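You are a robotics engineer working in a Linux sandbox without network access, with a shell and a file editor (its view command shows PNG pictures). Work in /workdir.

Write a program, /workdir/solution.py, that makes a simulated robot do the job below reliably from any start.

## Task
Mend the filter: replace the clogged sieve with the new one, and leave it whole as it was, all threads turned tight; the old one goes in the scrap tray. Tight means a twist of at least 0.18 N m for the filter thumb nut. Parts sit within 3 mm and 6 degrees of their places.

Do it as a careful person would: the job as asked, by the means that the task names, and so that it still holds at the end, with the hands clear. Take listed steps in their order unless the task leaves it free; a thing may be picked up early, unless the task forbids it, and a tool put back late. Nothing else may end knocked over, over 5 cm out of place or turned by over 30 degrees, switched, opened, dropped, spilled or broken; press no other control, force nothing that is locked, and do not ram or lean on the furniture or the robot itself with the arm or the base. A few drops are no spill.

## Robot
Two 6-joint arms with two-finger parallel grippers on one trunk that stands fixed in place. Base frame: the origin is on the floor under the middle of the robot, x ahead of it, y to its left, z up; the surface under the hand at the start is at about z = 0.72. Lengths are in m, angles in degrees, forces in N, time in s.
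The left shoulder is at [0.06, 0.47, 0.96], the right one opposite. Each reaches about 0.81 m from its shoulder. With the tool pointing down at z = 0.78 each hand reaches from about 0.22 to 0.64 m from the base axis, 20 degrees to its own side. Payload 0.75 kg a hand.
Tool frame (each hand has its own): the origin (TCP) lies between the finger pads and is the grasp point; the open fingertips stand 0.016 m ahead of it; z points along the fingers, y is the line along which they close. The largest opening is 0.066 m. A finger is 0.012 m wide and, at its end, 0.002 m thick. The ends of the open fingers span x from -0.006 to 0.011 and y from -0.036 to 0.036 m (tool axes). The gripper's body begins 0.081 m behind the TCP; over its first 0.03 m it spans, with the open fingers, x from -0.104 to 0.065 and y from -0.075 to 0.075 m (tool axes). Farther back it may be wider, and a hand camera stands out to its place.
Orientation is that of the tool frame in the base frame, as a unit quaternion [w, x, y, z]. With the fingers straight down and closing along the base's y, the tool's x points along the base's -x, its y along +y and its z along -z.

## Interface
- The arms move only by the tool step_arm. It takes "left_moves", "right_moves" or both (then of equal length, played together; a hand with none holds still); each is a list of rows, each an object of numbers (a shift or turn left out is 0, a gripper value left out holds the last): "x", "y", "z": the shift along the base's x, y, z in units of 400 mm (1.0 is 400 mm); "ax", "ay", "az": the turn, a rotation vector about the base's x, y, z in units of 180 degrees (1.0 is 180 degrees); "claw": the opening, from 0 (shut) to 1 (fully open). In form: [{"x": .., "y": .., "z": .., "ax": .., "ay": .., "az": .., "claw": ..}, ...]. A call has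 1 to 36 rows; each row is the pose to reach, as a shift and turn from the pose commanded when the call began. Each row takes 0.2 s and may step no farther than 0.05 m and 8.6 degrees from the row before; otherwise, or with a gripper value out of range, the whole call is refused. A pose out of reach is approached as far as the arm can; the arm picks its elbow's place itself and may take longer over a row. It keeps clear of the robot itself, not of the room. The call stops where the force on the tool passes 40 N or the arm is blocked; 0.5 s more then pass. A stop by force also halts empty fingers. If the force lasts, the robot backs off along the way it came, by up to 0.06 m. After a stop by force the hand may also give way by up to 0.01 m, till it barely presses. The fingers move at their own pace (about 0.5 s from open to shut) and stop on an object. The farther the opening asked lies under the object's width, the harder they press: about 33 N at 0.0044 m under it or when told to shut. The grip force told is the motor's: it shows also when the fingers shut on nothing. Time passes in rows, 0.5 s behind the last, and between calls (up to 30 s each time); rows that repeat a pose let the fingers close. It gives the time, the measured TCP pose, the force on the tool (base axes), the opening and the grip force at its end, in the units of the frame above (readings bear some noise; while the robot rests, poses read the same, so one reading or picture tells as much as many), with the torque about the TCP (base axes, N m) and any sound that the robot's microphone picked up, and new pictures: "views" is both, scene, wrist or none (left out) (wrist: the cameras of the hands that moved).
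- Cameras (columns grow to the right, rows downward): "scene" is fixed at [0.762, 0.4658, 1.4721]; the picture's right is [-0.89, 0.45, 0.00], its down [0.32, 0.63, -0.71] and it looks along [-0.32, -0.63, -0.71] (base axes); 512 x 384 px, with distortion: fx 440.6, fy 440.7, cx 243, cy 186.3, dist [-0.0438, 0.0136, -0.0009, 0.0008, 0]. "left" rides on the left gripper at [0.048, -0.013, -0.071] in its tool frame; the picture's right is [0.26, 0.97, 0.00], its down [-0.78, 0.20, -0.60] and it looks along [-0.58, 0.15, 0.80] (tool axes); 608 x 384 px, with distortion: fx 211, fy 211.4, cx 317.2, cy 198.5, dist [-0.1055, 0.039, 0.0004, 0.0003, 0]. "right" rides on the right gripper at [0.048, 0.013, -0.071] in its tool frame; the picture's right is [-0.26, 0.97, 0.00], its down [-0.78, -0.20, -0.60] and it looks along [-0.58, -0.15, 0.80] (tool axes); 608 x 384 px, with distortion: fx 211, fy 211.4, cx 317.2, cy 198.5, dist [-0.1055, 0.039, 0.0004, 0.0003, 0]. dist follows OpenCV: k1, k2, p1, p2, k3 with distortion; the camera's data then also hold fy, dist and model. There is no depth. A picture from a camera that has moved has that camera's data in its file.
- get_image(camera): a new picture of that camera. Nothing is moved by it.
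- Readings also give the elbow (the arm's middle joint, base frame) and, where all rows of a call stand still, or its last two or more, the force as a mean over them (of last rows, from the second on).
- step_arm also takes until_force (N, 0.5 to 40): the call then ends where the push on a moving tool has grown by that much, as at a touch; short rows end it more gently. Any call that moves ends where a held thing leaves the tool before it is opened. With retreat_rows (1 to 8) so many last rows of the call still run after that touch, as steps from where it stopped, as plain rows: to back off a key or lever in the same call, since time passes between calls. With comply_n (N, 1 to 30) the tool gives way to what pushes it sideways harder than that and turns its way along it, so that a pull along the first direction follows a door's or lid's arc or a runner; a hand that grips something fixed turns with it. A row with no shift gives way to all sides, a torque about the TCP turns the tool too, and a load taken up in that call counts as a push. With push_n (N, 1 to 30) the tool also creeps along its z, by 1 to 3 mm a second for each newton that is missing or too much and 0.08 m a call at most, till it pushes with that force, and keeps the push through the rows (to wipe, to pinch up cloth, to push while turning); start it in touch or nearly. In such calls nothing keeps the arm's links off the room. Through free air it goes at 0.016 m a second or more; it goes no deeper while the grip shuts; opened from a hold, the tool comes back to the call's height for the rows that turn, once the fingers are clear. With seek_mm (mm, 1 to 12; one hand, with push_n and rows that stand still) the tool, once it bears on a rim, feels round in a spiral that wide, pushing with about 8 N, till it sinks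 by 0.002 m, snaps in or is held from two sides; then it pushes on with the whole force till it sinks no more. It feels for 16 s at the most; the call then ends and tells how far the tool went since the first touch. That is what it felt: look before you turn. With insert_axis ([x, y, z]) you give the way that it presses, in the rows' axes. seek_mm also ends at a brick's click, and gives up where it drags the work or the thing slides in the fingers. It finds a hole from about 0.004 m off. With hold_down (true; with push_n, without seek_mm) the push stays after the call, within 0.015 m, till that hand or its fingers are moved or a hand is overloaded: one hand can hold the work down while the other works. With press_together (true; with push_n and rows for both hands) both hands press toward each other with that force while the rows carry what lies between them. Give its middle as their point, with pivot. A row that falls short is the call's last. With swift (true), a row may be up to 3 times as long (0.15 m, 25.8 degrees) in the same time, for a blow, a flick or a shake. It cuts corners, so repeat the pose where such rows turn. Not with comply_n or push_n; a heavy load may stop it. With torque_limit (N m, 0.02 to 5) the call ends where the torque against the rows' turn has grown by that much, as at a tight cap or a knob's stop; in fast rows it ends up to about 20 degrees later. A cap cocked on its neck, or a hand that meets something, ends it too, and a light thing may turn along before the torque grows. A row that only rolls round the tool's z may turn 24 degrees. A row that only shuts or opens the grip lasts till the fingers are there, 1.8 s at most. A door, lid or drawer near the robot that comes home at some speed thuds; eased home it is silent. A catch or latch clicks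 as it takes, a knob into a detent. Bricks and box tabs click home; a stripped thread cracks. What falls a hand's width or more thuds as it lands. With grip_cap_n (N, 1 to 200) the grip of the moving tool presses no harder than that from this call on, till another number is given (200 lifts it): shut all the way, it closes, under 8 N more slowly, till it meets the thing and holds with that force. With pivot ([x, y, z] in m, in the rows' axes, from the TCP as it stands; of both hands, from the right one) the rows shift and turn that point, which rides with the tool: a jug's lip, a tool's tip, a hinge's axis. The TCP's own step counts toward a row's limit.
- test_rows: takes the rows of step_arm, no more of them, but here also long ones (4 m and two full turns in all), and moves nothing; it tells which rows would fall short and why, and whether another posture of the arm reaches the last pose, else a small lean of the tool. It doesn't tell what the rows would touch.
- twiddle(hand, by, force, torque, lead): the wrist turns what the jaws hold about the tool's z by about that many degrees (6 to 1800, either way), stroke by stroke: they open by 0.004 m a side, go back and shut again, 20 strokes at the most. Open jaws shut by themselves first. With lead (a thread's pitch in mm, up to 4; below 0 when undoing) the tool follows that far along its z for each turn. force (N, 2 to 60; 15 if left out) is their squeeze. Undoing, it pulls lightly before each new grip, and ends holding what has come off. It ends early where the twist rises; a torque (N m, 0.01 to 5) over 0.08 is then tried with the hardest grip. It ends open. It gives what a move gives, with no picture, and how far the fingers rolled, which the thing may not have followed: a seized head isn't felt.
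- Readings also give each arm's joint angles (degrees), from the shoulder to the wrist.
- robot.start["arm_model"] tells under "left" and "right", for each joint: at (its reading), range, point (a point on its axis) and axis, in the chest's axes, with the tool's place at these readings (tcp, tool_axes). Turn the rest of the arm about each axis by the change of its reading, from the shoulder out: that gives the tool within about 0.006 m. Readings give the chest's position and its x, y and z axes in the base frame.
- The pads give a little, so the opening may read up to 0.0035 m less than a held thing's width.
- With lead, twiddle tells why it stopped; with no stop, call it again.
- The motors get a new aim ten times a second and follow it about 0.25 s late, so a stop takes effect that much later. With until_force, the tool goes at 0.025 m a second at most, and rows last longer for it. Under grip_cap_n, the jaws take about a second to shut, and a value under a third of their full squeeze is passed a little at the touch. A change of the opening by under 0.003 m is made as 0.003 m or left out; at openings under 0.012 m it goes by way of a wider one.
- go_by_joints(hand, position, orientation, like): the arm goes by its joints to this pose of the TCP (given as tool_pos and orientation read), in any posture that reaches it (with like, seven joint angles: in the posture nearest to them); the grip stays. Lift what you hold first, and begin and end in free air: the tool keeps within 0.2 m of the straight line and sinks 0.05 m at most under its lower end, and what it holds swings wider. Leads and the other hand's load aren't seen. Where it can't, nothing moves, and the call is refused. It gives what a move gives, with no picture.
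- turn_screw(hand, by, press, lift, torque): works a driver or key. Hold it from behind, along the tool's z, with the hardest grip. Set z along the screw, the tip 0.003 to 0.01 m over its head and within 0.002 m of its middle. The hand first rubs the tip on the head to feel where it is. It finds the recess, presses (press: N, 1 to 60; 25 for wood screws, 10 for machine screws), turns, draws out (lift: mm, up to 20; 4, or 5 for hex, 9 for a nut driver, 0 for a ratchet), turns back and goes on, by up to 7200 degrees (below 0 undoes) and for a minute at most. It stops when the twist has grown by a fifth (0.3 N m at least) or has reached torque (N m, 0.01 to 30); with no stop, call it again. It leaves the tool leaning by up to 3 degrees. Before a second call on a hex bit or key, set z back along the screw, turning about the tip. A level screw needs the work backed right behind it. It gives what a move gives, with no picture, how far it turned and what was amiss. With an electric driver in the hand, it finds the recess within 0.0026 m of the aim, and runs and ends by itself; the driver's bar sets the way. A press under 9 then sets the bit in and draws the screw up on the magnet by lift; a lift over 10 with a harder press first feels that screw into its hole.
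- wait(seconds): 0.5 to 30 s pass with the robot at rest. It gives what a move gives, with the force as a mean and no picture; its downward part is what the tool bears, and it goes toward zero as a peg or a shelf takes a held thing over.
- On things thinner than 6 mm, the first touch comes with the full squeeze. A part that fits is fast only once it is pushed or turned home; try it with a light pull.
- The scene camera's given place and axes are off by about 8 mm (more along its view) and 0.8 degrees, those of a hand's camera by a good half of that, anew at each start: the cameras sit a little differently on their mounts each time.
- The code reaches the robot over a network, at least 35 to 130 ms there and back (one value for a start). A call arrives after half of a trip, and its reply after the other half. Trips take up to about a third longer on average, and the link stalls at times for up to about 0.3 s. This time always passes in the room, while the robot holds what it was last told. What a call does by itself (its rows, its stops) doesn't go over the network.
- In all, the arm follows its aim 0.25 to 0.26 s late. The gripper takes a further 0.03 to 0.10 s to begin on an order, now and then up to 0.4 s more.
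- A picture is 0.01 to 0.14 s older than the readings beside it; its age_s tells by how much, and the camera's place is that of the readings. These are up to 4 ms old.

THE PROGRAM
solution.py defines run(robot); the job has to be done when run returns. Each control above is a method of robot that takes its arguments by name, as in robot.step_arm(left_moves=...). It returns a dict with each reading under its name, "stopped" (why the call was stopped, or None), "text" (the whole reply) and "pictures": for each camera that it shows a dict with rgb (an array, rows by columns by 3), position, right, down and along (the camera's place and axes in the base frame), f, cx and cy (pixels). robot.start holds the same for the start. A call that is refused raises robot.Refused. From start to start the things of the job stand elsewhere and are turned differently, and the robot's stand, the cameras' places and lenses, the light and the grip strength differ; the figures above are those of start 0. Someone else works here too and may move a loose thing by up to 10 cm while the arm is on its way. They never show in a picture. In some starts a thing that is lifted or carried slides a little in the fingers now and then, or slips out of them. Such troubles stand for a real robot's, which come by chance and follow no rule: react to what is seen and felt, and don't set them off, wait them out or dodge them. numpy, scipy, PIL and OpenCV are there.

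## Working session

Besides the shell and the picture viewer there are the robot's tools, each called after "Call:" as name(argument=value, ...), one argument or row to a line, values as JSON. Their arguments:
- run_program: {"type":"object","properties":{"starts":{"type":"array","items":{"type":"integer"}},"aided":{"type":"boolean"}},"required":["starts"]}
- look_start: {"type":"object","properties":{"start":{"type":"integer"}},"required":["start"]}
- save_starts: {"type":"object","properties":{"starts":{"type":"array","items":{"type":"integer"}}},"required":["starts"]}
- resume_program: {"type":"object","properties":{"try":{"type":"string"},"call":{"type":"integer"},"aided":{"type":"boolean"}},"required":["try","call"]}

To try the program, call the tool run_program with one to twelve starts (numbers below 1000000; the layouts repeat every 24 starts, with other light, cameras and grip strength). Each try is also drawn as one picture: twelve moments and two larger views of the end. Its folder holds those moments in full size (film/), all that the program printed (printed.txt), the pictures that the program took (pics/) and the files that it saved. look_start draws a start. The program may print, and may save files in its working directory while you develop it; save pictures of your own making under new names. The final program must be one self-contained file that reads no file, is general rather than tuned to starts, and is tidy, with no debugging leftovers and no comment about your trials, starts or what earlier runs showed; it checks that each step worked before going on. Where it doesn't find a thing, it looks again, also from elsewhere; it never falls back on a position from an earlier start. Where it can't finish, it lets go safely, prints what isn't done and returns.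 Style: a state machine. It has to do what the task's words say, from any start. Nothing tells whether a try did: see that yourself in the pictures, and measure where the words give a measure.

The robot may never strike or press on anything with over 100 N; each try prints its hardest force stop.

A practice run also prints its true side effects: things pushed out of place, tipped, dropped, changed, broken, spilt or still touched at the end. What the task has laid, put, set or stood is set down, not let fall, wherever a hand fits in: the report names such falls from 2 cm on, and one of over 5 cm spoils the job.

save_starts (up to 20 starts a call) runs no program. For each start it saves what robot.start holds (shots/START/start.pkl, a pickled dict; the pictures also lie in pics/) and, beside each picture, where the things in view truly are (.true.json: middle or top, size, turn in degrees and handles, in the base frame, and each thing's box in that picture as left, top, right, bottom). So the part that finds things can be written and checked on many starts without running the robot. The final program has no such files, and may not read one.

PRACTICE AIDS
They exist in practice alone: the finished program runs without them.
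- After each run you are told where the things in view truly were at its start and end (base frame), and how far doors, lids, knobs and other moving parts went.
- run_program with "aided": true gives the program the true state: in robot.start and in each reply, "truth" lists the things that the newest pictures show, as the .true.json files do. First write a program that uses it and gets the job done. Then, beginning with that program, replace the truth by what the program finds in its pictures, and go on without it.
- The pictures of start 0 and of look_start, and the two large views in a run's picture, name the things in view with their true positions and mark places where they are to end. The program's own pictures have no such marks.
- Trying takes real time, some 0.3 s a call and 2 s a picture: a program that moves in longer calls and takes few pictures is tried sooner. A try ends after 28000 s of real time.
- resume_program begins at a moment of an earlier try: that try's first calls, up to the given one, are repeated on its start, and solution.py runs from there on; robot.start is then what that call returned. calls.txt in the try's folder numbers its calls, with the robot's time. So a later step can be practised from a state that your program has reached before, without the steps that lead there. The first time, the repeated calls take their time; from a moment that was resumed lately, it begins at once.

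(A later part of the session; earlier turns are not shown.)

```bash
cd /workdir; cat src/50_scene*
```

```text
# --------------------------------------------------------------------------------------
# The scene: where everything is believed to be, and the ways to move a part.
# --------------------------------------------------------------------------------------

PINCH = 0.011                               # things are held this far ahead of the TCP
CAMERA_CORNER = (0.08, 0, -0.054)           # the first of the hand to meet the board when it leans
LEANS = (0, 2, 4, 6, 9, 12, 15, 20, 25, 30, 35, 40, 45)
PLAY = 0.003                                # a part may sit this far over its seat
LOOSE, HELD, FITTED, THREADED, TIGHT = range(5)


@dataclass(eq=False)
class Part:
    name: str
    kind: Kind
    state: int
    x: float = 0.0              # where its seat lies along the housing
    rise: float = 0.0           # how far over its seat it sits
    slack: tuple = (0.0, 0.0)   # and how far off its middle
    pose: np.ndarray = None     # where it stands while it is loose, if that is known
    trace: np.ndarray = None    # where it was when it got lost
    flats: float = 0.0          # a heading of the fingers in which they meet a nut's flats
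    berth: np.ndarray = None    # the place on the board that is kept free for it

    @property
    def fitted(self):
        return self.state >= FITTED

    @property
    def home(self):
        return self.fitted and self.rise < PLAY

    @property
    def seat(self):
        return self.x + self.slack[0], self.slack[1], self.kind.seat + self.rise

    def lose(self, trace):
        self.state, self.pose, self.trace, self.slack = LOOSE, None, trace, (0.0, 0.0)


@dataclass
class Stance:
    """One way to hold a part at a place."""
    cost: float = np.inf
    arm: Arm = None
    place: np.ndarray = None    # the part's pose
    hold: np.ndarray = None     # the tool's pose in the part's frame

    def __lt__(self, other):
        return self.cost < other.cost

    @property
    def tool(self):
        return self.place @ self.hold


def holding(kind, lean):
    dip = (TIP - PINCH) * np.cos(np.radians(lean)) + 0.008 * np.sin(np.radians(lean))
    return hand_pose((0, 0, kind.tips + dip), 0, lean) @ shift(z=-PINCH)


def grid(*axes):
    return np.stack(np.meshgrid(*axes), -1).reshape(-1, len(axes))


def shortage(room, wanted):
    return np.maximum(1 - room / wanted, 0) ** 2


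class Scene:
    def __init__(self):
        self.housing = self.board = None
        self.snags = []         # places at which something unseen was felt
        self.access = None      # the pose and opening of a hand for which room is kept
        self.tray = Part("scrap tray", TRAY, LOOSE)
        self.old = Part("clogged sieve", OLD_SIEVE, FITTED)
        self.new = Part("new sieve", NEW_SIEVE, LOOSE)
        self.ring = Part("baffle ring", RING, FITTED)
        self.dome = Part("filter dome", DOME, FITTED)
        self.bar = Part("clamp bar", BAR, FITTED)
        self.nuts = [Part("thumb nut", NUT, TIGHT, x) for x in (-STUD_X, STUD_X)]
        self.parts = [self.tray, self.old, self.new, self.ring, self.dome, self.bar] + self.nuts

    @property
    def stack(self):
        """The parts of the mended filter in the order in which they go on."""
        return [self.new, self.ring, self.dome, self.bar] + self.nuts

    def due(self, part):
        """Whether it is this part's turn to be fitted."""
        waiting = [other for other in self.stack if not other.fitted]
        return not self.old.fitted and waiting[:1] == [part]

    def seat(self, part):
        return self.housing @ shift(*part.seat)

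    def where(self, part):
        return self.seat(part) if part.fitted else part.pose

    def in_tray(self, place, inset=0.0):
        return (self.tray.pose is not None and place is not None and
                TRAY.bulk[0].level_gap(apply(inverse(self.tray.pose), place[:3, 3])[:2]) < -inset)

    def grounded(self, place):
        """The pose put on what lies under it: the tray, the board or the table."""
        on_board = BOARD.level_gap(apply(inverse(self.board), place[:3, 3])[:2]) < 0
        height = (BOARD_TOP + TRAY_FLOOR * self.in_tray(place)) if on_board else TABLE_TOP
        return shift(z=height - place[2, 3]) @ place

    def undone(self):
        """What is still missing from the job."""
        missing = [] if self.in_tray(self.old.pose) else ["the clogged sieve isn't in the tray"]
        missing += [f"the {part.name} isn't in place" for part in self.stack if not part.home]
        return missing + ["a thumb nut isn't tight" for nut in self.nuts if nut.state != TIGHT]

    def housing_model(self):
        """The edges of the housing and of the parts that show on it."""
        shown = [part for part in self.parts if part.fitted]
        if self.bar in shown:
            model, shown = UNDER_BAR, [part for part in shown if part.kind in (BAR, NUT)]
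        elif self.dome.fitted:
            model, shown = [], [part for part in shown if part is self.dome]
        else:
            model = CUP[:2] if self.ring.fitted else CUP
        return sum((moved(part.kind.model, *part.seat) for part in shown), PLATE + STUDS + model)

    def occluders(self, without=None):
        return [(part.kind.model, self.where(part)) for part in self.parts
                if part is not without and self.where(part) is not None]

    def obstacles(self, *without):
        """Points on all that the hand could meet: the things and the leaflet behind the board."""
        if self.board is None:
            return np.zeros((1, 3))
        things = [(block.points(), self.housing) for block in HOUSING_BULK]
        things += [(RING.points, snag) for snag in self.snags]
        things += [(part.kind.points, self.where(part)) for part in self.parts
                   if part not in without and self.where(part) is not None]
        leaflet = grid(np.arange(-0.3, 0.31, 0.03), [0.195], np.arange(0, 0.27, 0.02))
        leaflet[:, 1] += 0.36 * leaflet[:, 2]
        return np.concatenate([apply(place, points) for points, place in things]
                              + [apply(self.board, leaflet)])

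    def hinders(self, kind, place):
        """Whether a thing at this place stands in the room that is kept for a hand."""
        if self.access is None:
            return False
        tool, opening = self.access
        return hand_gap(apply(inverse(tool) @ place, kind.points), opening) < 0.012

    def vacant(self, xy, part):
        """Whether a part could stand at these places, on or beside the board."""
        def level_gap(block, place):
            return block.level_gap((xy - place[:2, 3]) @ place[:2, :2])

        others = [(HOUSING_BULK[0], self.housing)]
        others += [(other.kind.bulk[0], other.pose) for other in self.parts
                   if other is not part and other.state == LOOSE and other.pose is not None
                   and (other is not self.tray or part.kind is NUT)]
        return np.all([level_gap(BOARD, self.board) < 0.05]
                      + [level_gap(*other) > 0.005 for other in others], 0)


class Planner:
    """Plans the move of one part through the scene as it stands."""

    def __init__(self, scene, arms, part, margin=0.005, ignored=()):
        self.scene, self.arms, self.part, self.kind = scene, arms, part, part.kind
        self.margin = 0.0 if part.state == HELD else margin
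        self.obstacles = scene.obstacles(part, *ignored)
        self.flips = [pose(rot_z(yaw)) for yaw in ([0] if self.kind.round else [0, 180])]

    def stance(self, arm, place, hold, lift=0.02, step=12):
        """The best of the part's turns that look alike, for this hold."""
        best = Stance()
        behind = apply(hold, (0, 0, -WRIST_TO_TCP))
        wrist = place[:3, 3] + (0, 0, behind[2]) - arm.shoulder
        if np.hypot(np.hypot(*wrist[:2]) - np.hypot(*behind[:2]), wrist[2]) > REACH + 0.02:
            return best
        near = self.obstacles[(self.obstacles[:, 2] > place[2, 3] + self.kind.tips - 0.001)
                              & (np.linalg.norm(self.obstacles - place[:3, 3], axis=1) < 0.35)]
        for yaw in range(0, 360, step if self.kind.round else 360):
            turned = place @ pose(rot_z(yaw))
            tool = turned @ hold
            if (arm.reaches(shift(z=lift) @ tool, self.margin) and arm.reaches(tool, self.margin)
                    and apply(tool, CAMERA_CORNER)[2] > BOARD_TOP + 0.015):
                gap = hand_gap(apply(inverse(tool), near), self.kind.opening)
                cost = (6 * shortage(gap, 0.02) + abs(arm.joints(tool)[5]) / 180
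                        + shortage(REACH - arm.stretch(tool), 0.03))
                if gap > 0.001 + self.margin / 4:
                    best = min(best, Stance(cost, arm, turned, hold))
        return best

    def as_it_stands(self, arm, hold):
        part, place = self.part, self.scene.where(self.part)
        if self.kind is NUT:
            return self.stance(arm, pose(rot_z(part.flats), place[:3, 3]), hold, step=FACET)
        return self.at_seat(arm, hold) if part.fitted else self.stance(arm, place, hold)

    def at_seat(self, arm, hold):
        seat = self.scene.seat(self.part)
        return self.stance(arm, seat, hold, BOARD_TOP + self.kind.gates[0] + 0.006 - seat[2, 3])

    def in_tray(self, arm, hold):
        return self.cheapest(arm, hold, [
            (2000 * (x * x + y * y), self.scene.tray.pose @ shift(x, y, TRAY_FLOOR))
            for x, y in grid([-0.03, -0.015, 0, 0.015, 0.03], [-0.02, 0, 0.02])], 0.035)

    def on_board(self, arm, hold):
        return self.cheapest(arm, hold, self.spots, 0.02)

    def berth(self, arm):
        """A place on the board to keep free for the part."""
        stances = [(lean, self.on_board(arm, holding(self.kind, lean))) for lean in (0, 12)]
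        return min(replace(stance, cost=stance.cost + lean / 6) for lean, stance in stances).place

    def cheapest(self, arm, hold, places, lift):
        best = Stance()
        for cost, place in sorted(places, key=lambda entry: entry[0]):
            if cost + 0.2 > best.cost:
                break
            stance = self.stance(arm, place, hold, lift)
            if cost + stance.cost < best.cost:
                cost += stance.cost + 40 * self.scene.hinders(self.kind, place)
                best = min(best, replace(stance, cost=cost))
        return best

    @cached_property
    def spots(self):
        """Free places on the board, with costs for crowding and for the way on from there."""
        scene, block, found = self.scene, self.kind.bulk[0], []
        goal = scene.tray.pose if self.part is scene.old else scene.seat(self.part)
        goal = scene.housing if goal is None else goal
        receiver = min(self.arms, key=lambda arm: arm.distance(goal))
        xy = grid(np.arange(-0.27, 0.271, 0.015), np.arange(-0.135, 0.136, 0.015))
        low = self.obstacles[self.obstacles[:, 2] < BOARD_TOP + 0.11]
        berths = [apply(other.berth, other.kind.points) for other in scene.parts
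                  if other is not self.part and other.berth is not None]
        taken, kept = (np.unique(np.round(apply(inverse(scene.board), points)[:, :2] / 0.005),
                                 axis=0) * 0.005 for points in (low, np.vstack([low] + berths)))
        for yaw in [0] if self.kind.round else range(0, 180, 15):
            turn = rot_z(yaw)[:2, :2]
            outline = oblong(block.half_x, block.half_y, block.radius) @ turn.T
            edges = -BOARD.level_gap(xy[:, None] + outline).max(1)
            rooms, spares = (block.level_gap((points - xy[:, None]) @ turn).min(1)
                             for points in (taken, kept))
            for (x, y), edge, room, spare in zip(xy, edges, rooms, spares):
                place = scene.board @ pose(rot_z(yaw), (x, y, 0))
                if edge > 0.012 and room > 0.01:
                    beyond = np.maximum(receiver.distance(place) - np.array([0.58, 0.62]), 0)
                    cost = (8 * shortage(spare, 0.04) + 4 * shortage(edge, 0.04)
                            + 10 * (spare < 0.01) + 6 * apart(place, goal) + beyond @ (15, 100)
                            + 3 * shortage(place[0, 3] - STAND_FRONT, 0.12))
                    found += [(cost, place @ flip) for flip in self.flips]
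        return found

    def pick(self, put):
        """The cheapest way to take the part with a hold that also serves `put`."""
        best = Stance()
        for lean, arm, flip in itertools.product(LEANS, self.arms, self.flips):
            if lean / 6 < best.cost:
                hold = flip @ holding(self.kind, lean)
                stance = self.as_it_stands(arm, hold)
                if lean / 6 + stance.cost < best.cost:
                    cost = lean / 6 + stance.cost + put(arm, hold).cost
                    best = min(best, replace(stance, cost=cost))
        return best
```

```bash
cd /workdir; sed -n 1,400p src/60_job*
```

```text
# --------------------------------------------------------------------------------------
# The job: a state machine. Each state is a method that returns the next one.
# --------------------------------------------------------------------------------------

HOVER = 0.04
TALLEST = BOARD_TOP + DOME.bulk[1].top      # the top of the tallest thing that may be moved
NUT_TIPS = 0.0065                           # the fingertips' height on a nut that is turned
NUT_OPENING = 0.040
STROKE_START, STROKE_END = 146, 150         # the wrist's roll, on either side of its middle
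LIGHT_GRIP, HARD_GRIP = 8, 60
TIGHT_TORQUE, LEAST_TORQUE = 0.30, 0.24     # aimed at; accepted where the fingers can't do more
MOST_STEPS, MOST_SETBACKS = 200, 10


class Setback(Exception):
    """A step did not come out as it should."""


def expect(condition, trouble):
    if not condition:
        raise Setback(trouble)


class Job:
    def __init__(self, robot):
        self.robot, self.scene = robot, Scene()
        self.troubles = Setback, Interrupted, robot.Refused, ValueError
        self.arms = [Arm(robot, side) for side in ("left", "right")]
        self.arm, self.part = self.arms[0], self.scene.old      # at work
        self.hold = None                # the tool's pose in the frame of a part that it holds
        self.onward = self.set_down     # the state that takes the held part to its place
        self.setbacks = self.failures = 0                       # in all; with this hold
        self.surveyed, self.scene_offset = False, np.eye(4)

    def run(self, state):
        for _ in range(MOST_STEPS):
            self.checkpoint(state)  # DEV
            try:
                state = state()
            except self.troubles as trouble:
                print("Setback:", trouble)
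                if isinstance(trouble, ValueError): __import__("traceback").print_exc(file=__import__("sys").stdout)  # DEV
                self.setbacks += 1
                state = self.recover
            if state is None or self.setbacks > MOST_SETBACKS:
                break
        self.wind_up(finished=state is None)

    def wind_up(self, finished):
        """Let go of what is held, take the hands clear and tell how the job stands."""
        steps = [] if finished else [self.recover, self.set_down, self.let_go]
        for step in steps + [partial(self.park, arm) for arm in self.arms]:
            try:
                if self.hold is not None or step not in steps[1:]:
                    step()
            except self.troubles as trouble:
                print("Setback:", trouble)
        missing = self.scene.undone() or ([] if finished else ["the last check"])
        print("Not done: " + "; ".join(missing) if missing else "The filter is mended.")

    # ---- moving

    def use(self, arm):
        """Make room for this arm."""
        for other in self.arms:
            if other is not arm:
                self.park(other)
        self.arm = arm
        return arm

    def park(self, arm):
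        goal = hand_pose((0.3, 0.96 * arm.shoulder[1], 1.05), 0)
        if apart(arm.tool, goal) > 0.05:
            self.arm = arm
            self.travel(goal)

    def headroom(self, tool):
        """How far the fingertips and what they hold are over all loose things, wherever put."""
        lowest = [apply(tool, (0, 0, TIP))[2], apply(tool, CAMERA_CORNER)[2]]
        if self.hold is not None:
            lowest.append((tool @ inverse(self.hold))[2, 3])
        return min(lowest) - TALLEST

    def above(self, tool):
        """The pose over this one from which to go down to it."""
        return self.arm.near(shift(z=max(HOVER, 0.014 - self.headroom(tool))) @ tool)

    def travel(self, goal):
        """Take the hand to a pose by the lowest way that clears everything."""
        arm, start = self.arm, self.arm.tool
        held = self.part if self.hold is not None else None
        obstacles = self.scene.obstacles(held)

        def clearance(tool):
            gaps = [hand_gap(apply(inverse(tool), obstacles), max(arm.claw, arm.opening)),
                    self.headroom(tool)]
            if held:
                points = apply(self.hold @ inverse(tool), obstacles)
                gaps += [block.gap(points).min() for block in held.kind.bulk]
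            return min(gaps)

        for height in np.arange(min(start[2, 3], goal[2, 3]), 1.08, 0.008):
            up, over = (arm.near(shift(z=max(height - end[2, 3], 0)) @ end)
                        for end in (start, goal))
            path = [arm.joints(up)] + arm.line(arm.joints(up), arm.joints(over), 0.015)
            if all(clearance(arm.tool_at(q)) > 0.013 for q in path):
                break
        if up[2, 3] - start[2, 3] > 0.003:
            arm.move(up)
        arm.anchor()
        arm.move(over)
        if over[2, 3] - goal[2, 3] > 0.003:
            arm.move(arm.near(goal), pace=0.015)

    def hover(self, tool, height):
        """Steady the hand a little over a pose."""
        goal = self.arm.near(shift(z=height) @ tool)
        self.arm.move(goal, pace=0.012)
        self.arm.settle(goal, 0.0015, 0.003, 2)

    def lower(self, place, sway=0.0):
        """Put the held part on what lies under `place`; returns how far over it it rests."""
        self.arm.sink(shift(z=-0.008) @ place @ self.hold, sway, 0.002)
        over = self.held_pose()[2, 3] - place[2, 3]
        self.say("rests %.1f" % (over * 1e3))  # DEV
        return over

    def lift(self, place, height):
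        """Take up the part that the fingers have shut on at `place`; False if it is fast."""
        arm, part, tool = self.arm, self.part, self.arm.tool
        for pull in (0.008,) if part.kind is NUT and part.fitted else (0.008, 0.014, 0.02):
            arm.move(shift(z=pull) @ tool, pace=0.004, free=False)
            self.say("pull %.1f" % ((arm.tool[2, 3] - tool[2, 3]) * 1e3))  # DEV
            if arm.tool[2, 3] - tool[2, 3] > 0.0035:
                break
        else:
            return False
        hold = inverse(place) @ tool
        self.hold = hold @ shift(y=apply(inverse(hold), (0, 0, part.kind.tips))[1])
        part.state, part.pose, part.slack, self.failures = HELD, None, (0.0, 0.0), 0
        part.rise = THREAD if part.kind is NUT else 0.0
        arm.move(arm.near(shift(z=height) @ tool), pace=0.008)
        return True

    def gripping(self):
        return abs(self.arm.opening - self.part.kind.width) < 0.004

    def release(self):
        self.arm.grip(self.part.kind.opening)
        self.hold = None
        self.arm.move(self.arm.near(shift(z=HOVER) @ self.arm.tool), pace=0.01)

    def let_go(self):
        """Set the held part on whatever lies under it."""
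        self.lower(self.scene.grounded(self.held_pose()))
        self.part.lose(self.held_pose())
        self.release()

    # ---- seeing

    def look(self):
        return self.arm.hide_fingers(self.arm.look())

    def scene_shot(self):
        shot = Shot(self.robot.get_image(camera="scene")["pictures"]["scene"])
        shot.camera = self.scene_offset @ shot.camera
        return shot

    def held_pose(self):
        return self.arm.tool @ inverse(self.hold)

    def track(self, shot):
        """Correct the housing's pose, above all at the seat of the part at hand."""
        scene, part = self.scene, self.part
        point = (part.x, 0, part.kind.gates[0])
        held = [] if self.hold is None else [(part.kind.model, self.held_pose())]
        for far, hunts, needed in ((1, 1, 0.45), (4, 3, 0.45), (20, 6, 0.5), (0.6, 0, 0.3)):
            doubt = spread([0.002 * far, 0.002 * far, 0.0007], [0.3, 0.3, 1 + 0.5 * far],
                           shift(*point))
            fit = locate(shot, scene.housing_model(), scene.housing, doubt, held, hunts, 0.55)
            self.say("track", fit, scene.housing)  # DEV
            if fit.quality > needed and fit.count > (20 if held else 50):
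                scene.housing = levelled(fit.pose, point, BOARD_TOP)
                return True
        return False

    def examine(self, shot, part, play, heights, hunts=1):
        """Note how a part sits in the housing's play; returns how high over its seat it shows."""
        scene, kind, top = self.scene, part.kind, (0, 0, part.kind.bulk[-1].top)
        others = [(PLATE + CUP[:2], scene.housing)] if kind is not DOME else []
        fit = locate(shot, kind.model + kind.holes, scene.seat(part),
                     spread([play, play, heights], [450 * play, 450 * play, 0.6], shift(*top)),
                     others + scene.occluders(part), hunts, 0.6)
        self.say("examine " + part.name, fit, scene.seat(part))  # DEV
        if fit.quality < 0.5 or fit.count < 20:
            return None
        x, y, z = apply(inverse(scene.housing) @ fit.pose, top) - top
        part.slack = x - part.x, y
        return z - part.seat[2]

    def find_seated(self, shot, part):
        """Look for a lost part in its seat, or stuck over it."""
        self.track(shot)
        over = self.examine(shot, part, 0.003, 0.008, hunts=5)
        if over is None or over + part.rise < -PLAY:
            part.slack = 0.0, 0.0
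            return False
        part.state, part.rise = FITTED, part.rise + over
        return True

    def recognise(self, shot, part, guess):
        """The pose of a loose part if it stands upright near `guess`."""
        kind, scene = part.kind, self.scene
        point = (0, 0, kind.tips)
        fit = locate(shot, kind.model + kind.holes, guess,
                     spread([0.004, 0.004, 0.001], [0.5, 0.5, 3], shift(*point)),
                     scene.occluders(part) + [(PLATE + STUDS + CUP, scene.housing)])
        self.say("recognise " + part.name, fit, guess)  # DEV
        place = levelled(fit.pose, point, guess[2, 3])
        as_known = guess is part.pose and apart(place, guess) < 0.003
        return place if fit.quality > (0.45 if as_known else 0.55) and fit.count >= 30 else None

    def candidates(self, shots, part):
        scene = self.scene
        found = spot(shots, part.kind, scene.board[:3, 3], 0.38, lambda xy: scene.vacant(xy, part))
        return [guess if part is scene.tray else scene.grounded(guess)
                for score, guess in found if score > 0.55]

    def find(self, shot, part):
        """Look for a loose part where it was, then all over the picture. The clogged sieve may
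        lie in the tray any way up."""
        scene = self.scene
        place = None if part.pose is None else self.recognise(shot, part, part.pose)
        for guess in self.candidates([shot], part) if place is None else []:
            scrapped = part is scene.old and scene.in_tray(guess, 0.015)
            place = guess if scrapped else self.recognise(shot, part, guess)
            if place is not None:
                break
        if place is not None:
            part.pose = place
        return place is not None

    def disturbed(self, shot):
        """Whether a loose thing near the hand has been moved; its new place is noted."""
        scene, changed = self.scene, False
        held = [] if self.hold is None else [(self.part.kind.model, self.held_pose())]
        for part in scene.parts:
            before, kind = part.pose, part.kind
            if (part.state != LOOSE or before is None or apart(before, self.arm.tool) > 0.15
                    or part is scene.old):
                continue
            shown = visible_edges(shot, kind.model, before, scene.occluders(part) + held)[0]
            whole = visible_edges(shot, kind.model, before, masked=False)[0]
            if len(shown) > 0.4 * len(whole) and self.find(shot, part):
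                turn = wrap(heading((inverse(before) @ part.pose)[:3, 0]), 180)
                if apart(part.pose, before) > 0.008 or (not kind.round and abs(turn) > 8):
                    changed = True
                    print("MOVED", part.name)  # DEV
                else:
                    part.pose = before
        return changed

    def check_hold(self, shot):
        """See how the part lies in the fingers: it may have slid."""
        kind, pinch = self.part.kind, self.hold @ shift(z=PINCH)
        expect(self.gripping(), f"the {self.part.name} has left the fingers")
        model, place = kind.model + kind.holes, self.held_pose()
        fit = locate(shot, model, place, spread([0.0015, 0.0004, 0.001], [0.4, 1, 0.4], pinch))
        if fit.quality < 0.75:
            slid = locate(shot, model, place, spread([0.005, 0.0006, 0.005], [1, 8, 1], pinch),
                          hunts=3)
            fit = slid if slid.quality > fit.quality + 0.1 else fit
        self.say("hold", fit, place)  # DEV
        if fit.quality > 0.58:
            self.hold = inverse(fit.pose) @ self.arm.tool

    def view(self, place, distance=0.16):
        """A picture of a place from the nearer hand."""
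        arm = self.use(min(self.arms, key=lambda arm: arm.distance(place)))
        arm.claw = FULL_OPENING
        self.travel(arm.viewpoint(place[:3, 3], distance))
        return self.look()

    # ---- states: getting to know the scene

    def find_filter(self):
        """Look from the scene camera; after a setback with the arms aside, or from a hand."""
        scene, middle, attempt = self.scene, (0.48, 0.03), self.setbacks % 4
        for arm in self.arms if attempt == 1 else []:
            self.park(arm)
        shot = (self.scene_shot() if attempt < 2 else
                self.view(shift(middle[0], 0.1 * (-1) ** attempt, BOARD_TOP), 0.24))
        score, place = spot_filter(shot, middle, 0.42)[0]
        expect(score > 0.6, "the filter doesn't show")
        scene.housing, scene.board = place, spot_board([shot], place)[1]
        return self.survey

    def survey(self):
        """Calibrate both arms on the filter, then map the board."""
        scene, rough = self.scene, self.scene.housing
        first, second = sorted(self.arms, key=lambda arm: arm.distance(rough))
        shots = self.measure(first, 0.1)
        self.scene_offset = shift(*(scene.housing - rough)[:3, 3])
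        shots += self.measure(second, 0.0005)
        shots.append(self.scene_shot())
        scene.board = spot_board(shots, scene.housing)[1]
        for part in (scene.tray, scene.new):
            part.pose = next(iter(self.candidates(shots, part)), None)
        scene.nuts.sort(key=lambda nut: min(arm.distance(scene.seat(nut)) for arm in self.arms))
        for nut in scene.nuts:
            nut.flats = heading(scene.housing[:3, 0]) + FACET / 2
        if scene.new.pose is not None:
            self.reserve(scene.new)
        for part in (scene.bar, scene.ring, scene.dome):
            part.berth = Planner(scene, self.arms, part).berth(first)
        self.surveyed = True
        return self.choose

    def measure(self, arm, leeway):
        """Calibrate an arm by looking at the filter from several sides; returns the pictures."""
        scene, model = self.scene, self.scene.housing_model()
        sightings, mounts, shots = [], [], []
        self.use(arm)
        for distance, roll, lean in ((0.15, 0, 0), (0.12, 70, 0), (0.12, 150, 0), (0.1, 0, 15),
                                     (0.12, -70, 0), (0.11, -150, 0), (0.1, 0, -8)):
            self.travel(arm.viewpoint(apply(scene.housing, (0, 0, 0.06)), distance, roll, lean))
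            shot = arm.look()
            if len(mounts) < 4:
                shot.camera = inverse(arm.tool) @ shot.camera
                size = 1 if mounts else 2.5
                fit = locate(shot, finger_edges(arm.opening), np.eye(4), spread(
                    0.0024 * size, 0.25 * size, shift(*shot.camera[:3, 3])), hunts=3)
                self.say("fingers", fit, np.eye(4))  # DEV
                if fit.quality > 0.6:
                    mounts.append((inverse(shot.camera) @ fit.pose, fit.information))
                    scene.housing = arm.calibrate(sightings, mounts, scene.housing, leeway)
                shot.camera = arm.camera_at(arm.q)
            shots.append((arm.hide_fingers(shot), arm.q))
            fit = self.sight_filter(shot, model, len(sightings) > 1)
            self.say("sight", fit, scene.housing)  # DEV
            if fit.quality > 0.62:
                sightings.append((arm.q, inverse(shot.camera) @ fit.pose, fit.information))
                scene.housing = arm.calibrate(sightings, mounts, scene.housing, leeway)
        expect(len(sightings) > 3 and mounts, f"the {arm.side} hand's camera misses the filter")
        for shot, q in shots:
            shot.camera = arm.camera_at(q)
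        return [shot for shot, _ in shots]

    def sight_filter(self, shot, model, trusted):
        housing, fits = self.scene.housing, []
        if trusted:
            frame = shift(*apply(inverse(housing), self.arm.tool[:3, 3]))
            fits.append(locate(shot, model, housing, spread(0.003, 1.2, frame), hunts=2))
        if not fits or fits[0].quality < 0.65:
            guess = spot_filter(shot, housing[:3, 3], 0.16)[0][1]
            if guess[:3, 0] @ housing[:3, 0] < 0:
                guess = guess @ pose(rot_z(180))
            doubt = spread([0.004, 0.004, 0.007], [3.5, 3.5, 3], shift(z=0.093))
            fits.append(locate(shot, model, guess, doubt, hunts=5))
        return max(fits, key=lambda fit: fit.quality)

    def search(self):
        """Look for a lost part: where it was last, where the scene camera suggests, all over."""
        scene, part = self.scene, self.part
        seat = scene.seat(part)
        places = [] if part.trace is None else [scene.grounded(part.trace)]
        if places and part is not scene.tray and apart(places[0], seat) < 0.05:
            if self.find_seated(self.view(seat @ shift(z=part.kind.bulk[-1].top), 0.05), part):
                return self.choose
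        places += self.candidates([self.scene_shot()], part)
        places += [scene.board @ shift(x, y) for x in (0, -0.19, 0.19) for y in (-0.08, 0.08)]
        for place in places:
            if self.find(self.view(place, 0.14 + 0.03 * (self.setbacks % 3)), part):
                return self.choose
        raise Setback(f"the {part.name} isn't to be found")

    # ---- states: deciding

    def choose(self):
        """The next step, by what is where."""
        scene = self.scene
        if not self.surveyed:
            return self.find_filter
        for self.part in scene.parts:
            if not self.part.fitted and self.part.pose is None:
                return self.search
        if not scene.in_tray(scene.old.pose):
            over = scene.nuts + [scene.bar, scene.dome, scene.ring] if scene.old.fitted else []
            self.part = next((part for part in over if part.fitted), scene.old)
            return self.unscrew if self.part.kind is NUT else self.take
        for self.part in scene.stack:
            if self.part.kind is NUT and self.part.state == FITTED:
                return self.screw_on
            if not self.part.home and self.part.state < THREADED:
                return self.take
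        self.part = min(scene.nuts[::-1], key=lambda nut: nut.state)
        return self.inspect if self.part.state == TIGHT else self.tighten
```

```bash
cd /workdir; sed -n 401,800p src/60_job*
```

```text
    def recover(self):
        """Get the hand clear and note what it has lost. A part that has twice failed to reach
        its place is set down, to be taken afresh."""
        arm, part = self.arm, self.part
        arm.anchor()
        print("RECOVER", part.name, arm.opening, arm.tool[:3, 3])  # DEV
        if self.hold is not None and not self.gripping():
            part.lose(self.held_pose())
            self.hold = None
            self.scene_shot(); print("LOST", self.robot.tr(part.name))  # DEV
        if self.hold is None:
            arm.grip(max(arm.opening, min(part.kind.opening, FULL_OPENING)))
        if self.headroom(arm.tool) < 0.05:
            arm.move(arm.near(shift(z=0.03) @ arm.tool), pace=0.008)
        self.failures += 1
        if self.failures > 1:
            self.onward = self.set_down
        return self.choose if self.hold is None else self.onward

    def inspect(self):
        """A last look at the whole filter and at the tray."""
        scene = self.scene
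        expect(self.track(self.view(scene.housing @ shift(z=NUT.seat), 0.08)),
               "the filter doesn't show whole")
        self.confirm(self.view(scene.tray.pose, 0.12), [scene.tray, scene.old])
        return self.choose if scene.undone() else None

    def confirm(self, shot, parts):
        """Loose parts that the picture doesn't show count as lost."""
        for part in parts:
            if not self.find(shot, part):
                part.lose(part.pose)
                raise Setback(f"the {part.name} isn't where it should be")

    # ---- states: moving parts

    def plan(self):
        """How to take the part at hand: for its place if its turn has come and one hold serves
        for the whole way, else for the board."""
        scene, part = self.scene, self.part
        for margin in (0.005, 0.0):
            planner = Planner(scene, self.arms, part, margin)
            ways = ([(planner.in_tray, self.scrap)] if part is scene.old else
                    [(planner.at_seat, self.fit)] if scene.due(part) else [])
            for put, self.onward in ways + [(planner.on_board, self.set_down)]:
                stance = planner.pick(put)
                if stance.arm:
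                    return stance
        return None

    def reserve(self, part):
        """Keep room for a hand to take this part; returns the loose parts that stand in it."""
        scene = self.scene
        loose = [other for other in scene.stack if other is not part and not other.fitted]
        stance = Planner(scene, self.arms, part, 0.003, loose).pick(lambda arm, hold: Stance(0.0))
        scene.access = (stance.tool, part.kind.opening) if stance.arm else None
        return [other for other in loose if scene.hinders(other.kind, other.pose)]

    def make_room(self):
        """Take a part out of the way of the hand; if none is in it, look afresh."""
        part, in_the_way = self.part, self.reserve(self.part)
        if in_the_way and self.setbacks < MOST_SETBACKS:
            self.part, self.setbacks = in_the_way[0], self.setbacks + 1
            return self.take
        if not part.fitted:
            part.lose(part.pose)
        raise Setback(f"no hand can take the {part.name}")

    def take(self):
        scene, part, kind, stance = self.scene, self.part, self.part.kind, self.plan()
        if stance is None:
            return self.make_room
        arm, planned, tool = self.use(stance.arm), scene.where(part), stance.tool
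        arm.claw = kind.opening
        self.travel(self.above(tool))
        for height in (kind.bulk[-1].top - kind.tips + 0.006, 0.0, None):
            shot = self.look()
            if part.fitted:
                expect(self.track(shot), "the housing doesn't show")
                self.examine(shot, part, 0.0012, 0.0005)
            else:
                self.confirm(shot, [part])
            now = scene.where(part)
            place = (shift(*(now - planned)[:3, 3]) if kind.round
                     else now @ inverse(planned)) @ stance.place
            if apart(place @ stance.hold, tool) > (0.012 if height is not None else 0.003):
                return self.choose
            tool = place @ stance.hold
            if height:
                self.hover(tool, height)
            elif height is not None:
                arm.move(shift(z=0.002) @ tool, pace=0.008)
                arm.settle(tool, 0.001, 0.0008, 1.0, point=np.array([0, 0, PINCH]))
        arm.clamp(kind.force)
        expect(self.gripping(), f"the fingers missed the {part.name}")
        on_corners = kind is NUT and arm.opening > FLATS + 0.0007
        if on_corners or abs(arm.tool[2, 3] - tool[2, 3]) > 0.0035:
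            print("STRAYED", on_corners)  # DEV
            part.flats += on_corners * FACET / 3
            self.release()
            return self.choose
        height = max(BOARD_TOP + kind.gates[0] + 0.008 - place[2, 3], 0.01) if part.fitted else 0.02
        expect(self.lift(place, height), f"the {part.name} doesn't come up")
        self.check_hold(self.look())
        return self.onward

    def set_down(self):
        """Put the part on the board; if this hold reaches no free place, back in its seat."""
        stance = Planner(self.scene, self.arms, self.part).on_board(self.arm, self.hold)
        return self.put(stance) if stance.arm else self.fit

    def scrap(self):
        return self.put(Planner(self.scene, self.arms, self.part).in_tray(self.arm, self.hold))

    def put(self, stance):
        scene, arm, part = self.scene, self.arm, self.part
        expect(stance.arm, f"there is no place for the {part.name}")
        self.travel(self.above(stance.tool))
        for height in (0.035, 0.008):
            shot = self.look()
            self.check_hold(shot)
            if self.disturbed(shot):
                return self.onward
            self.hover(stance.place @ self.hold, height)
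        if self.lower(stance.place) > 0.009:
            scene.snags.append(stance.place)
            raise Setback(f"something is in the way of the {part.name}")
        part.state, part.berth, part.flats = LOOSE, None, heading(arm.tool[:3, 1])
        part.pose = levelled(self.held_pose(), (0, 0, 0), stance.place[2, 3])
        self.release()
        self.confirm(self.look(), [scene.tray, part] if scene.in_tray(part.pose) else [part])
        return self.choose

    def fit(self):
        scene, arm, part, kind = self.scene, self.arm, self.part, self.part.kind
        stance = Planner(scene, self.arms, part).at_seat(arm, self.hold)
        if stance.arm is None:
            self.onward = self.set_down
            raise Setback(f"this hold doesn't take the {part.name} to its seat")
        turn = pose((inverse(scene.housing) @ stance.place)[:3, :3])

        def place(height):
            aim = (scene.new.slack if part is scene.ring and height > CUP_TOP + 0.01 else
                   np.multiply(scene.dome.slack, 0.5) if part is scene.bar else (0, 0))
            return scene.housing @ shift(part.x + aim[0], aim[1], height) @ turn

        self.travel(place(kind.gates[0] + 0.02) @ self.hold)
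        for gate in kind.gates:
            depth = min(0.006, gate - kind.seat - part.rise)
            for offset in np.r_[[(0, 0)] * 3, circle(0.001, count=5), circle(0.002, count=6)]:
                arm.move(arm.near(place(gate + 0.005) @ self.hold), pace=0.006)
                shot = self.look()
                self.check_hold(shot)
                expect(self.track(shot), "the housing doesn't show")
                if self.enter(shift(*offset) @ place(gate), depth):
                    break
            else:
                raise Setback(f"the {part.name} doesn't go in")
        expect(self.lower(place(kind.seat + part.rise), 0.3) < 0.0035,
               f"the {part.name} doesn't go home")
        part.state, part.flats = FITTED, heading(arm.tool[:3, 1])
        self.release()
        shot = self.look()
        self.track(shot)
        over = self.examine(shot, part, 0.0012, 0.001)
        print("SITS", part.name, over and round(over * 1e3, 1))  # DEV
        if over is None or over > PLAY:
            part.lose(scene.seat(part))
            raise Setback(f"the {part.name} doesn't show in its place")
        return self.choose

    def enter(self, gate, depth):
        """Feel the held part's foot in past a rim; returns whether it went in."""
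        arm, foot = self.arm, inverse(self.hold)[:3, 3]
        arm.settle(shift(z=0.002) @ gate @ self.hold, 0.0006, 0.0012, 1.0, point=foot)
        self.say("over gate", Fit(self.held_pose(), 0, 0, 0), gate)  # DEV
        arm.sink(shift(z=-depth) @ gate @ self.hold, 0.45)
        self.say("in gate", Fit(self.held_pose(), 0, 0, 0), gate)  # DEV
        return self.held_pose()[2, 3] < gate[2, 3] - 0.45 * depth

    # ---- the nuts

    def nut_pose(self, roll):
        """The pose in which the fingers hold the nut with the wrist at this roll."""
        arm = self.arm
        point = apply(self.scene.seat(self.part), (0, 0, NUT_TIPS + TIP - PINCH))
        tool = arm.near(hand_pose(point, heading(point - arm.shoulder)) @ shift(z=-PINCH), PINCH)
        return arm.tool_at(np.r_[arm.joints(tool)[:5], roll])

    def on_flats(self, way):
        """The roll from which a long stroke that way begins with the fingers on flats."""
        roll = -way * STROKE_START
        return roll + wrap(heading(self.nut_pose(roll)[:3, 1]) - self.part.flats, FACET)

    def excess(self):
        """How much wider the fingers stand than they would on the nut's flats."""
        slope = abs(self.arm.tool[2, 1])
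        return self.arm.opening - FLATS * np.sqrt(1 - slope ** 2) - 0.0075 * slope

    def sight_nut(self):
        """See where the nut is, and with it the housing, and whether it is as high as reckoned."""
        scene, nut, shot, top = self.scene, self.part, self.look(), (0, 0, NUT.bulk[0].top)
        self.track(shot)
        nut.slack = 0.0, 0.0
        fit = locate(shot, NUT.model + NUT.holes, scene.seat(nut),
                     spread([0.004, 0.004, 0.003], [0.5, 0.5, 0.6], shift(*top)), hunts=3)
        self.say("nut %.1f" % (nut.rise * 1e3), fit, scene.seat(nut))  # DEV
        if fit.quality < 0.45 or fit.count < 30:
            nut.lose(scene.seat(nut))
            raise Setback("the nut doesn't show on its stud")
        x, y, z = apply(fit.pose, top) - apply(scene.seat(nut), top)
        scene.housing = shift(x, y) @ scene.housing
        nut.rise += z - np.clip(z, -0.0008, 0.002)

    def go_to_nut(self, way):
        seat = self.scene.seat(self.part)
        arm = self.use(min(self.arms, key=lambda arm: arm.distance(seat)))
        arm.claw = NUT_OPENING
        self.travel(self.above(self.nut_pose(self.on_flats(way))))
        self.sight_nut()
        self.hover(self.nut_pose(self.on_flats(way)), 0.016)
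        arm.move(shift(z=0.004) @ self.nut_pose(self.on_flats(way)), pace=0.008)

    def wind_back(self, way):
        """Open the fingers and roll back to a stroke's start, high enough to clear the bar."""
        arm, roll = self.arm, self.on_flats(way)
        if arm.claw < NUT_OPENING:
            arm.grip(NUT_OPENING)
        bar_top = BOARD_TOP + NUT.seat
        for _ in range(3):
            clear = apply(arm.tool, (0, 0, TIP))[2] - 0.025 * np.sin(np.radians(tilt(arm.tool)))
            if clear > bar_top + 0.005:
                break
            arm.move(shift(z=bar_top + 0.008 - clear) @ arm.tool)
        arm.roll(roll)

    def grasp_nut(self, way, force):
        """Take the nut by two flats: held by its corners it would snap round and jolt the filter.
        For a hard twist it has to lie on the middle of the pads, which is beside the TCP."""
        arm, nut = self.arm, self.part
        probe, last, tries = 1, FACET, 6
        for attempt in range(1, tries + 1):
            self.wind_back(way)
            self.sight_nut()
            goal = self.nut_pose(arm.q[5]) @ shift(x=-0.0015 * (force == HARD_GRIP))
            error = arm.settle(goal, 0.0007, 0.0018, 1.5, point=np.array([0, 0, PINCH]))
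            if error > 2.5 and attempt < tries:
                continue
            arm.clamp(LIGHT_GRIP)
            expect(self.gripping(), "the fingers missed the nut")
            x, _, z = (inverse(goal) @ arm.tool)[:3, 3]
            askew = np.interp(self.excess(), (0.0002, 0.001, 0.0016, 0.002), (0, 6, 12, 19))
            self.say("grasped %.1f askew %.0f" % (error, askew), Fit(arm.tool, 0, 0, 0), goal)  # DEV
            if abs(z) > 0.004 or x > 0.0015:
                continue
            if askew < 5 or attempt > 4:
                break
            probe, last = probe if askew < last else -probe, askew
            nut.flats += probe * askew
        if force != LIGHT_GRIP:
            arm.clamp(force)

    def turn_nut(self, roll, step=53, press=0.0):
        """Roll the wrist to this reading in steps, keeping the hand level with the nut or
        pressing on it. Returns False if the nut stalls: that pries the fingers apart or off."""
        arm, tool, aim = self.arm, self.arm.tool, -2 * press
        count, excesses = int(np.ceil(abs(roll - arm.q[5]) / step)), [self.excess()]
        for angle in np.linspace(arm.q[5], roll, count + 1)[1:]:
            before = arm.q[5]
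            arm.roll(angle, shift(z=aim) @ tool)
            self.note_turn(before)
            too_high = arm.tool[2, 3] - self.nut_pose(angle)[2, 3] + press
            aim = np.clip(aim - 0.6 * too_high, -0.01, 0.006)
            self.say("step %.0f high %.1f aim %.1f exc %.1f rise %.2f" % (angle, too_high * 1e3, aim * 1e3, self.excess() * 1e3, self.part.rise * 1e3))  # DEV
            excesses.append(self.excess())
            off_flats = step < 20 or not -0.0015 < excesses[-1] < 0.0009
            if off_flats and np.ptp(excesses[-3:]) > 0.0009:
                return False
        self.say("rolled", Fit(arm.tool, 0, 0, 0), self.nut_pose(roll))  # DEV
        return True

    def note_turn(self, before):
        arm, nut = self.arm, self.part
        nut.rise = min(nut.rise - PITCH * (arm.q[5] - before) / 360, THREAD + PITCH)
        nut.flats = heading(arm.tool[:3, 1])

    def leave_nut(self):
        self.arm.grip(NUT_OPENING)
        self.arm.move(self.arm.near(shift(z=0.03) @ self.arm.tool), pace=0.01)

    # ---- states: turning the nuts

    def unscrew(self):
        nut = self.part
        self.go_to_nut(-1)
        for _ in range(16):
            if nut.state == TIGHT:
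                self.grasp_nut(-1, HARD_GRIP)
                if self.turn_nut(self.arm.q[5] - 2 * FACET, 10):
                    nut.state = THREADED
                continue
            self.grasp_nut(-1, LIGHT_GRIP)
            if not self.turn_nut(-STROKE_END) and nut.rise < PITCH:
                nut.state = TIGHT
            elif nut.rise > THREAD + 0.0003:
                nut.rise = THREAD
                place, planner = self.scene.seat(nut), Planner(self.scene, self.arms, nut)
                if planner.on_board(self.arm, inverse(place) @ self.arm.tool).arm is None:
                    self.leave_nut()
                    return self.take
                self.arm.clamp(NUT.force)
                if self.lift(place, BOARD_TOP + STUD_TOP + 0.008 - place[2, 3]):
                    self.check_hold(self.look())
                    self.onward = self.set_down
                    return self.onward
        raise Setback("the nut doesn't come off")

    def screw_on(self):
        """Run a nut down. The bar rocks on the dome, so the first nut stops just over its seat;
        the second goes on till it stalls."""
        nut, near_seat = self.part, 0.0022
        second = all(other.state >= THREADED for other in self.scene.nuts if other is not nut)
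        lowest = -0.0015 if second else 0.0004
        self.go_to_nut(1)
        for _ in range(16):
            self.grasp_nut(1, LIGHT_GRIP)
            roll = min(STROKE_END, self.arm.q[5] + max(nut.rise - lowest, 0) / PITCH * 360)
            if second and nut.rise < near_seat + PITCH:
                stalled = not self.turn_nut(roll, 12)
            else:
                self.turn_nut(roll, press=0.003 if nut.rise > THREAD - 0.0007 else 0.0)
                stalled = False
            if nut.rise < (near_seat if stalled else lowest + 0.0002):
                nut.state = THREADED
                self.leave_nut()
                return self.choose
        raise Setback("the nut doesn't run down")

    def tighten(self):
        """Turn a nut by small steps till the torque, less the wrist's own friction, is enough."""
        nut = self.part
        self.go_to_nut(1)
        arm = self.arm
        self.wind_back(1)
        arm.roll(arm.q[5] + 5)
        idle = np.mean([arm.roll_on(4) for _ in range(6)])
        self.say("idle %.2f" % idle)  # DEV
        for _ in range(4):
            self.grasp_nut(1, HARD_GRIP)
            arm.roll(arm.q[5])
            torques, least, pried = [0.0], self.excess(), 0.0
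            while arm.q[5] < STROKE_END and pried < 0.0012 and self.excess() > -0.0018:
                before, step = arm.q[5], 3 if torques[-1] > 0.06 or len(torques) < 3 else 9
                torques.append(arm.roll_on(step) - idle)
                self.note_turn(before)
                least = min(least, self.excess())
                pried = self.excess() - least
                self.say("torque %.2f roll %.0f rise %.2f" % (torques[-1], arm.q[5], nut.rise * 1e3))  # DEV
                wanted = LEAST_TORQUE if pried > 0.0007 else TIGHT_TORQUE
                if np.mean(torques[-2:]) > wanted or torques[-1] > wanted + 0.07:
                    nut.state = TIGHT
                    self.leave_nut()
                    return self.choose if nut.home else self.unscrew
        raise Setback("the nut doesn't come tight")


def run(robot):
    job = Job(robot)
    job.run(job.choose)
```

```bash
cd /workdir; cat dev/slip.py; echo ------; cat dev/dropset.py; echo ------; cat dev/devjob.py; echo -----; cat dev/stub.py; ls dev
```

```text
"""makes the held part fall in the middle of a trip"""
from devjob import *
import random
class Slipper:
    """wraps Logged: when armed, the next long call opens the fingers at a share of its rows and is cut short"""
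    def __init__(s,r): s.r=r;s.share=None
    def __getattr__(s,n): return getattr(s.r,n)
    def step_arm(s,**kw):
        key=[k for k in kw if k.endswith('_moves')][0];rows=kw[key]
        if s.share is None or len(rows)<s.least or rows[0]['claw']>0: return s.r.step_arm(**kw)
        k=max(1,int(s.share*len(rows)));s.share=None;side=key[:-6];w=s.r.lastreply.get(side+'_opening') or s.width
        rows=[dict(r,claw=min(1,(s.width+.008)/.066) if i>=k else 0) for i,r in enumerate(rows[:k+2])];rows+=[rows[-1]]*3+[dict(rows[-1],claw=0)]*4
        print('INJECT row',k,'of',len(kw[key]))
        return dict(s.r.step_arm(**{key:rows[:36]}),stopped='injected slip')
class DropJob(DevJob):
    def arm_slip(s,share,least=4):
        if not isinstance(s.arm.robot,Slipper):
            for a in s.arms: a.robot=Slipper(s.robot)
        r=s.arm.robot;r.share=share;r.least=least;r.width=s.part.kind.width
    def checkpoint(s,state):
        rs=[a.robot for a in s.arms]
        for a in s.arms: a.robot=s.robot
        super().checkpoint(state)
        for a,r in zip(s.arms,rs): a.robot=r
class Collect(DropJob):
    def set_down(s):
        s.arm_slip(random.uniform(.05,.85));return super().set_down()
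    def scrap(s):
        s.arm_slip(random.uniform(.05,.85));return super().scrap()
    def fit(s):
        s.arm_slip(random.uniform(.05,.85));return super().fit()
    def search(s):
        p=s.part;sc=s.scene;s.robot.get_image(camera='scene');known=[o.pose if o.pose is not None else sc.where(o) for o in sc.nuts if o is not p]
        for _ in range(2):
            c=s.robot.tr(p.name)
            if p.kind is NUT: c=[e for e in c if all(np.hypot(*(np.array(e[0][:2])-k[:2,3]))>.015 for k in known)]
            if c: break
            s.view(sc.grounded(p.trace),.17)
        print('DROPPED',p.name,c,'from',p.trace[:3,3].round(3))
        if not c: return None
        xy=c[0][0];place=pose(rot_z(c[0][1]),(xy[0],xy[1],BOARD_TOP));p.pose=place
        arm=s.use(min(s.arms,key=lambda a:a.distance(place)));arm.claw=FULL_OPENING
        for d,roll in ((.14,0),(.11,80),(.11,-80),(.09,0)):
            s.travel(arm.viewpoint(place[:3,3],d,roll));s.look()
            s.robot.note('drop',dict(n=s.robot.n,part=p.name,camera=arm.camera_at(arm.q),tool=arm.tool,opening=arm.opening,side=arm.side,housing=sc.housing,board=sc.board,trace=p.trace,
                parts=[(o.name,o.state,o.x,o.pose) for o in sc.parts],truth=[t for t in s.robot.lastreply.get('truth',[])]))
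        s.setbacks=0
        if p is sc.new: return None
        if p is sc.old: s.part=sc.new;return s.take
        return s.choose
------
import sys,glob;sys.path.insert(0,'/workdir/dev')
from core import *
import pickle
out=[]
for f in sorted(glob.glob('/workdir/runs/050_*/log.pkl')):
    L=pickle.load(open(f,'rb'));pics={o['n']:o for n,kw,o in L if n=='get_image'};N=[o for n,kw,o in L if n=='note' and kw=='drop']
    for i in range(0,len(N),4):
        g=N[i:i+4]
        for d in g: d['pic']=pics[d['n']]['pictures'][d['side']]
        out.append((f.split('/')[-2][4:],g))
pickle.dump(out,open('/workdir/tmp/drops.pkl','wb'))
ims=[]
for k,(run,g) in enumerate(out):
    d=g[0];im=cv2.imdecode(d['pic']['rgb'][1],1);s=Shot(dict(d['pic'],rgb=im));s.camera=d['camera']
    p=[o for o in d['parts'] if o[0]==d['part'] and o[3] is not None];p=min(p,key=lambda o:apart(o[3],d['tool']))[3]
    u,v=s.project(p[:3,3]+(0,0,.012)).astype(int);im=cv2.copyMakeBorder(im,99,99,99,99,0);u=np.clip(u,0,607)+99;v=np.clip(v,0,383)+99
    c=cv2.resize(im[v-60:v+60,u-60:u+60,::-1],(180,180),interpolation=cv2.INTER_CUBIC);cv2.putText(c,str(k),(2,14),0,.5,(0,255,0),2);ims.append(c)
while len(ims)%7: ims.append(ims[0]*0)
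cv2.imwrite('/workdir/tmp/a.png',np.vstack([np.hstack(ims[i:i+7]) for i in range(0,len(ims),7)]))
------
import core,pickle,io,time,copy
from core import *
from harness import *
KINDS={n:k for n,k in vars(core).items() if isinstance(k,Kind)}
class P(pickle.Pickler):
    def persistent_id(s,o):
        if isinstance(o,Logged): return 'robot'
        if isinstance(o,Kind): return [n for n,k in KINDS.items() if k is o][0]
        if isinstance(o,dict) and 'pictures' in o: return ('reply',{k:v for k,v in o.items() if k not in('pictures','truth','arm_model')})
class DevJob(Job):
    stop_at=None
    def checkpoint(s,state):
        r=s.robot;name=state.__name__
        print('== %d t%.0f %s %s [%.0fs]'%(r.n,r.lastreply.get('time_s',0),name,(s.part.name+' %+.2f'%s.part.x) if s.part else '',time.process_time()),flush=True)
        if name!='choose':
            os.makedirs('cp',exist_ok=True)
            with open('cp/%04d_%s.pkl'%(r.n,name),'wb') as f: P(f).dump(({k:(v.__name__ if callable(v) and k!='robot' else v) for k,v in s.__dict__.items() if k!='troubles'},name))
    def say(s,text,fit=None,ref=None):
        a=s.arm;o=a.reply;t=''
        if fit is not None:
            d=untwist(inverse(ref)@fit.pose);t='q%.2f n%d [%.1f %.1f %.1f | %.1f %.1f %.1f]'%(fit.quality,fit.count,*(d[:3]*1e3),*d[3:])
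        tr=''
        if s.part is not None and s.scene.housing is not None:
            c=s.robot.tr(s.part.name)
            if c: tr=str(min(c,key=lambda e:np.hypot(*(np.array(e[0][:2])-a.tool[:2,3])))).replace(' ','')
        print('  ',s.robot.n,a.side[0],text,t,'o%.1f'%(a.opening*1e3),'F',str(o[a.side+'_contact_force']).replace(' ',''),'Mz',o[a.side+'_moment'][2],tr)
        if fit is not None and fit.count: s.robot.note('fit',dict(text=text,n=s.robot.n,pose=fit.pose,ref=ref,part=s.part.name if s.part else None,camera=a.camera_at(a.q),tool=a.tool,q=a.q,side=a.side,housing=s.scene.housing,opening=a.opening,quality=fit.quality,model=s.scene.housing_model() if text in('track','sight') else None))
def load_cp(path,robot):
    class U(pickle.Unpickler):
        def persistent_load(s,p): return robot if p=='robot' else p[1] if isinstance(p,tuple) else KINDS[p]
    return U(open(path,'rb')).load()
def start(robot,cp=None,cls=DevJob,state=None):
    robot=Logged(robot,int(os.path.basename(cp)[:4]) if cp else 0)
    import sys
    real=sys.stdout;sys.stdout=open('log.txt','w')
    try:
        if cp:
            d,name=load_cp('/workdir/runs/'+cp,robot);job=cls.__new__(cls)
            if not isinstance(d,dict): d=d.__dict__
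            job.__dict__.update(dict(dict(surveyed=True,failures=0),**d));job.troubles=Setback,Interrupted,robot.Refused,ValueError;job.scene.__dict__.setdefault('snags',[])
            if 'onward' in d: job.onward=getattr(job,d['onward'] if isinstance(d['onward'],str) else d['onward'].__name__)
        else: job,name=cls(robot),'choose'
        job.run(getattr(job,state or name))
    except Exception as e:
        import traceback;traceback.print_exc(file=sys.stdout);print('CRASH',repr(e))
    finally:
        robot.save();sys.stdout.close();sys.stdout=real
        L=open('log.txt').read().splitlines()
        for l in [l for l in L if not l.startswith(('==','  ','SITS','RECOVER','STOPPED'))][-3:]+[l for l in L if l.startswith('==')][-1:]: print(l[:100])
-----
import sys;sys.path.insert(0,'/workdir/dev')
from devjob import *
def run(robot): start(robot)
__pycache__
a1.py
a2.py
a3.py
a4.py
a5.py
a6.py
arm0.py
cmds.py
core.py
creep.py
creep2.py
devjob.py
domeset.py
dometest.py
dq.py
drag.py
drift.py
drift2.py
dropset.py
ed.py
exp.py
harness.py
holdtest.py
ikfit.py
kin.py
kin0.py
lg.py
lg.sh
near.py
ov.py
plan.py
plansim.py
plot.py
qs.py
rg.sh
rv.py
show.sh
slip.py
smoke.py
solution_048.py
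stub.py
sysid.py
tq.sh
tune.py
vfit.py
vis.py
```

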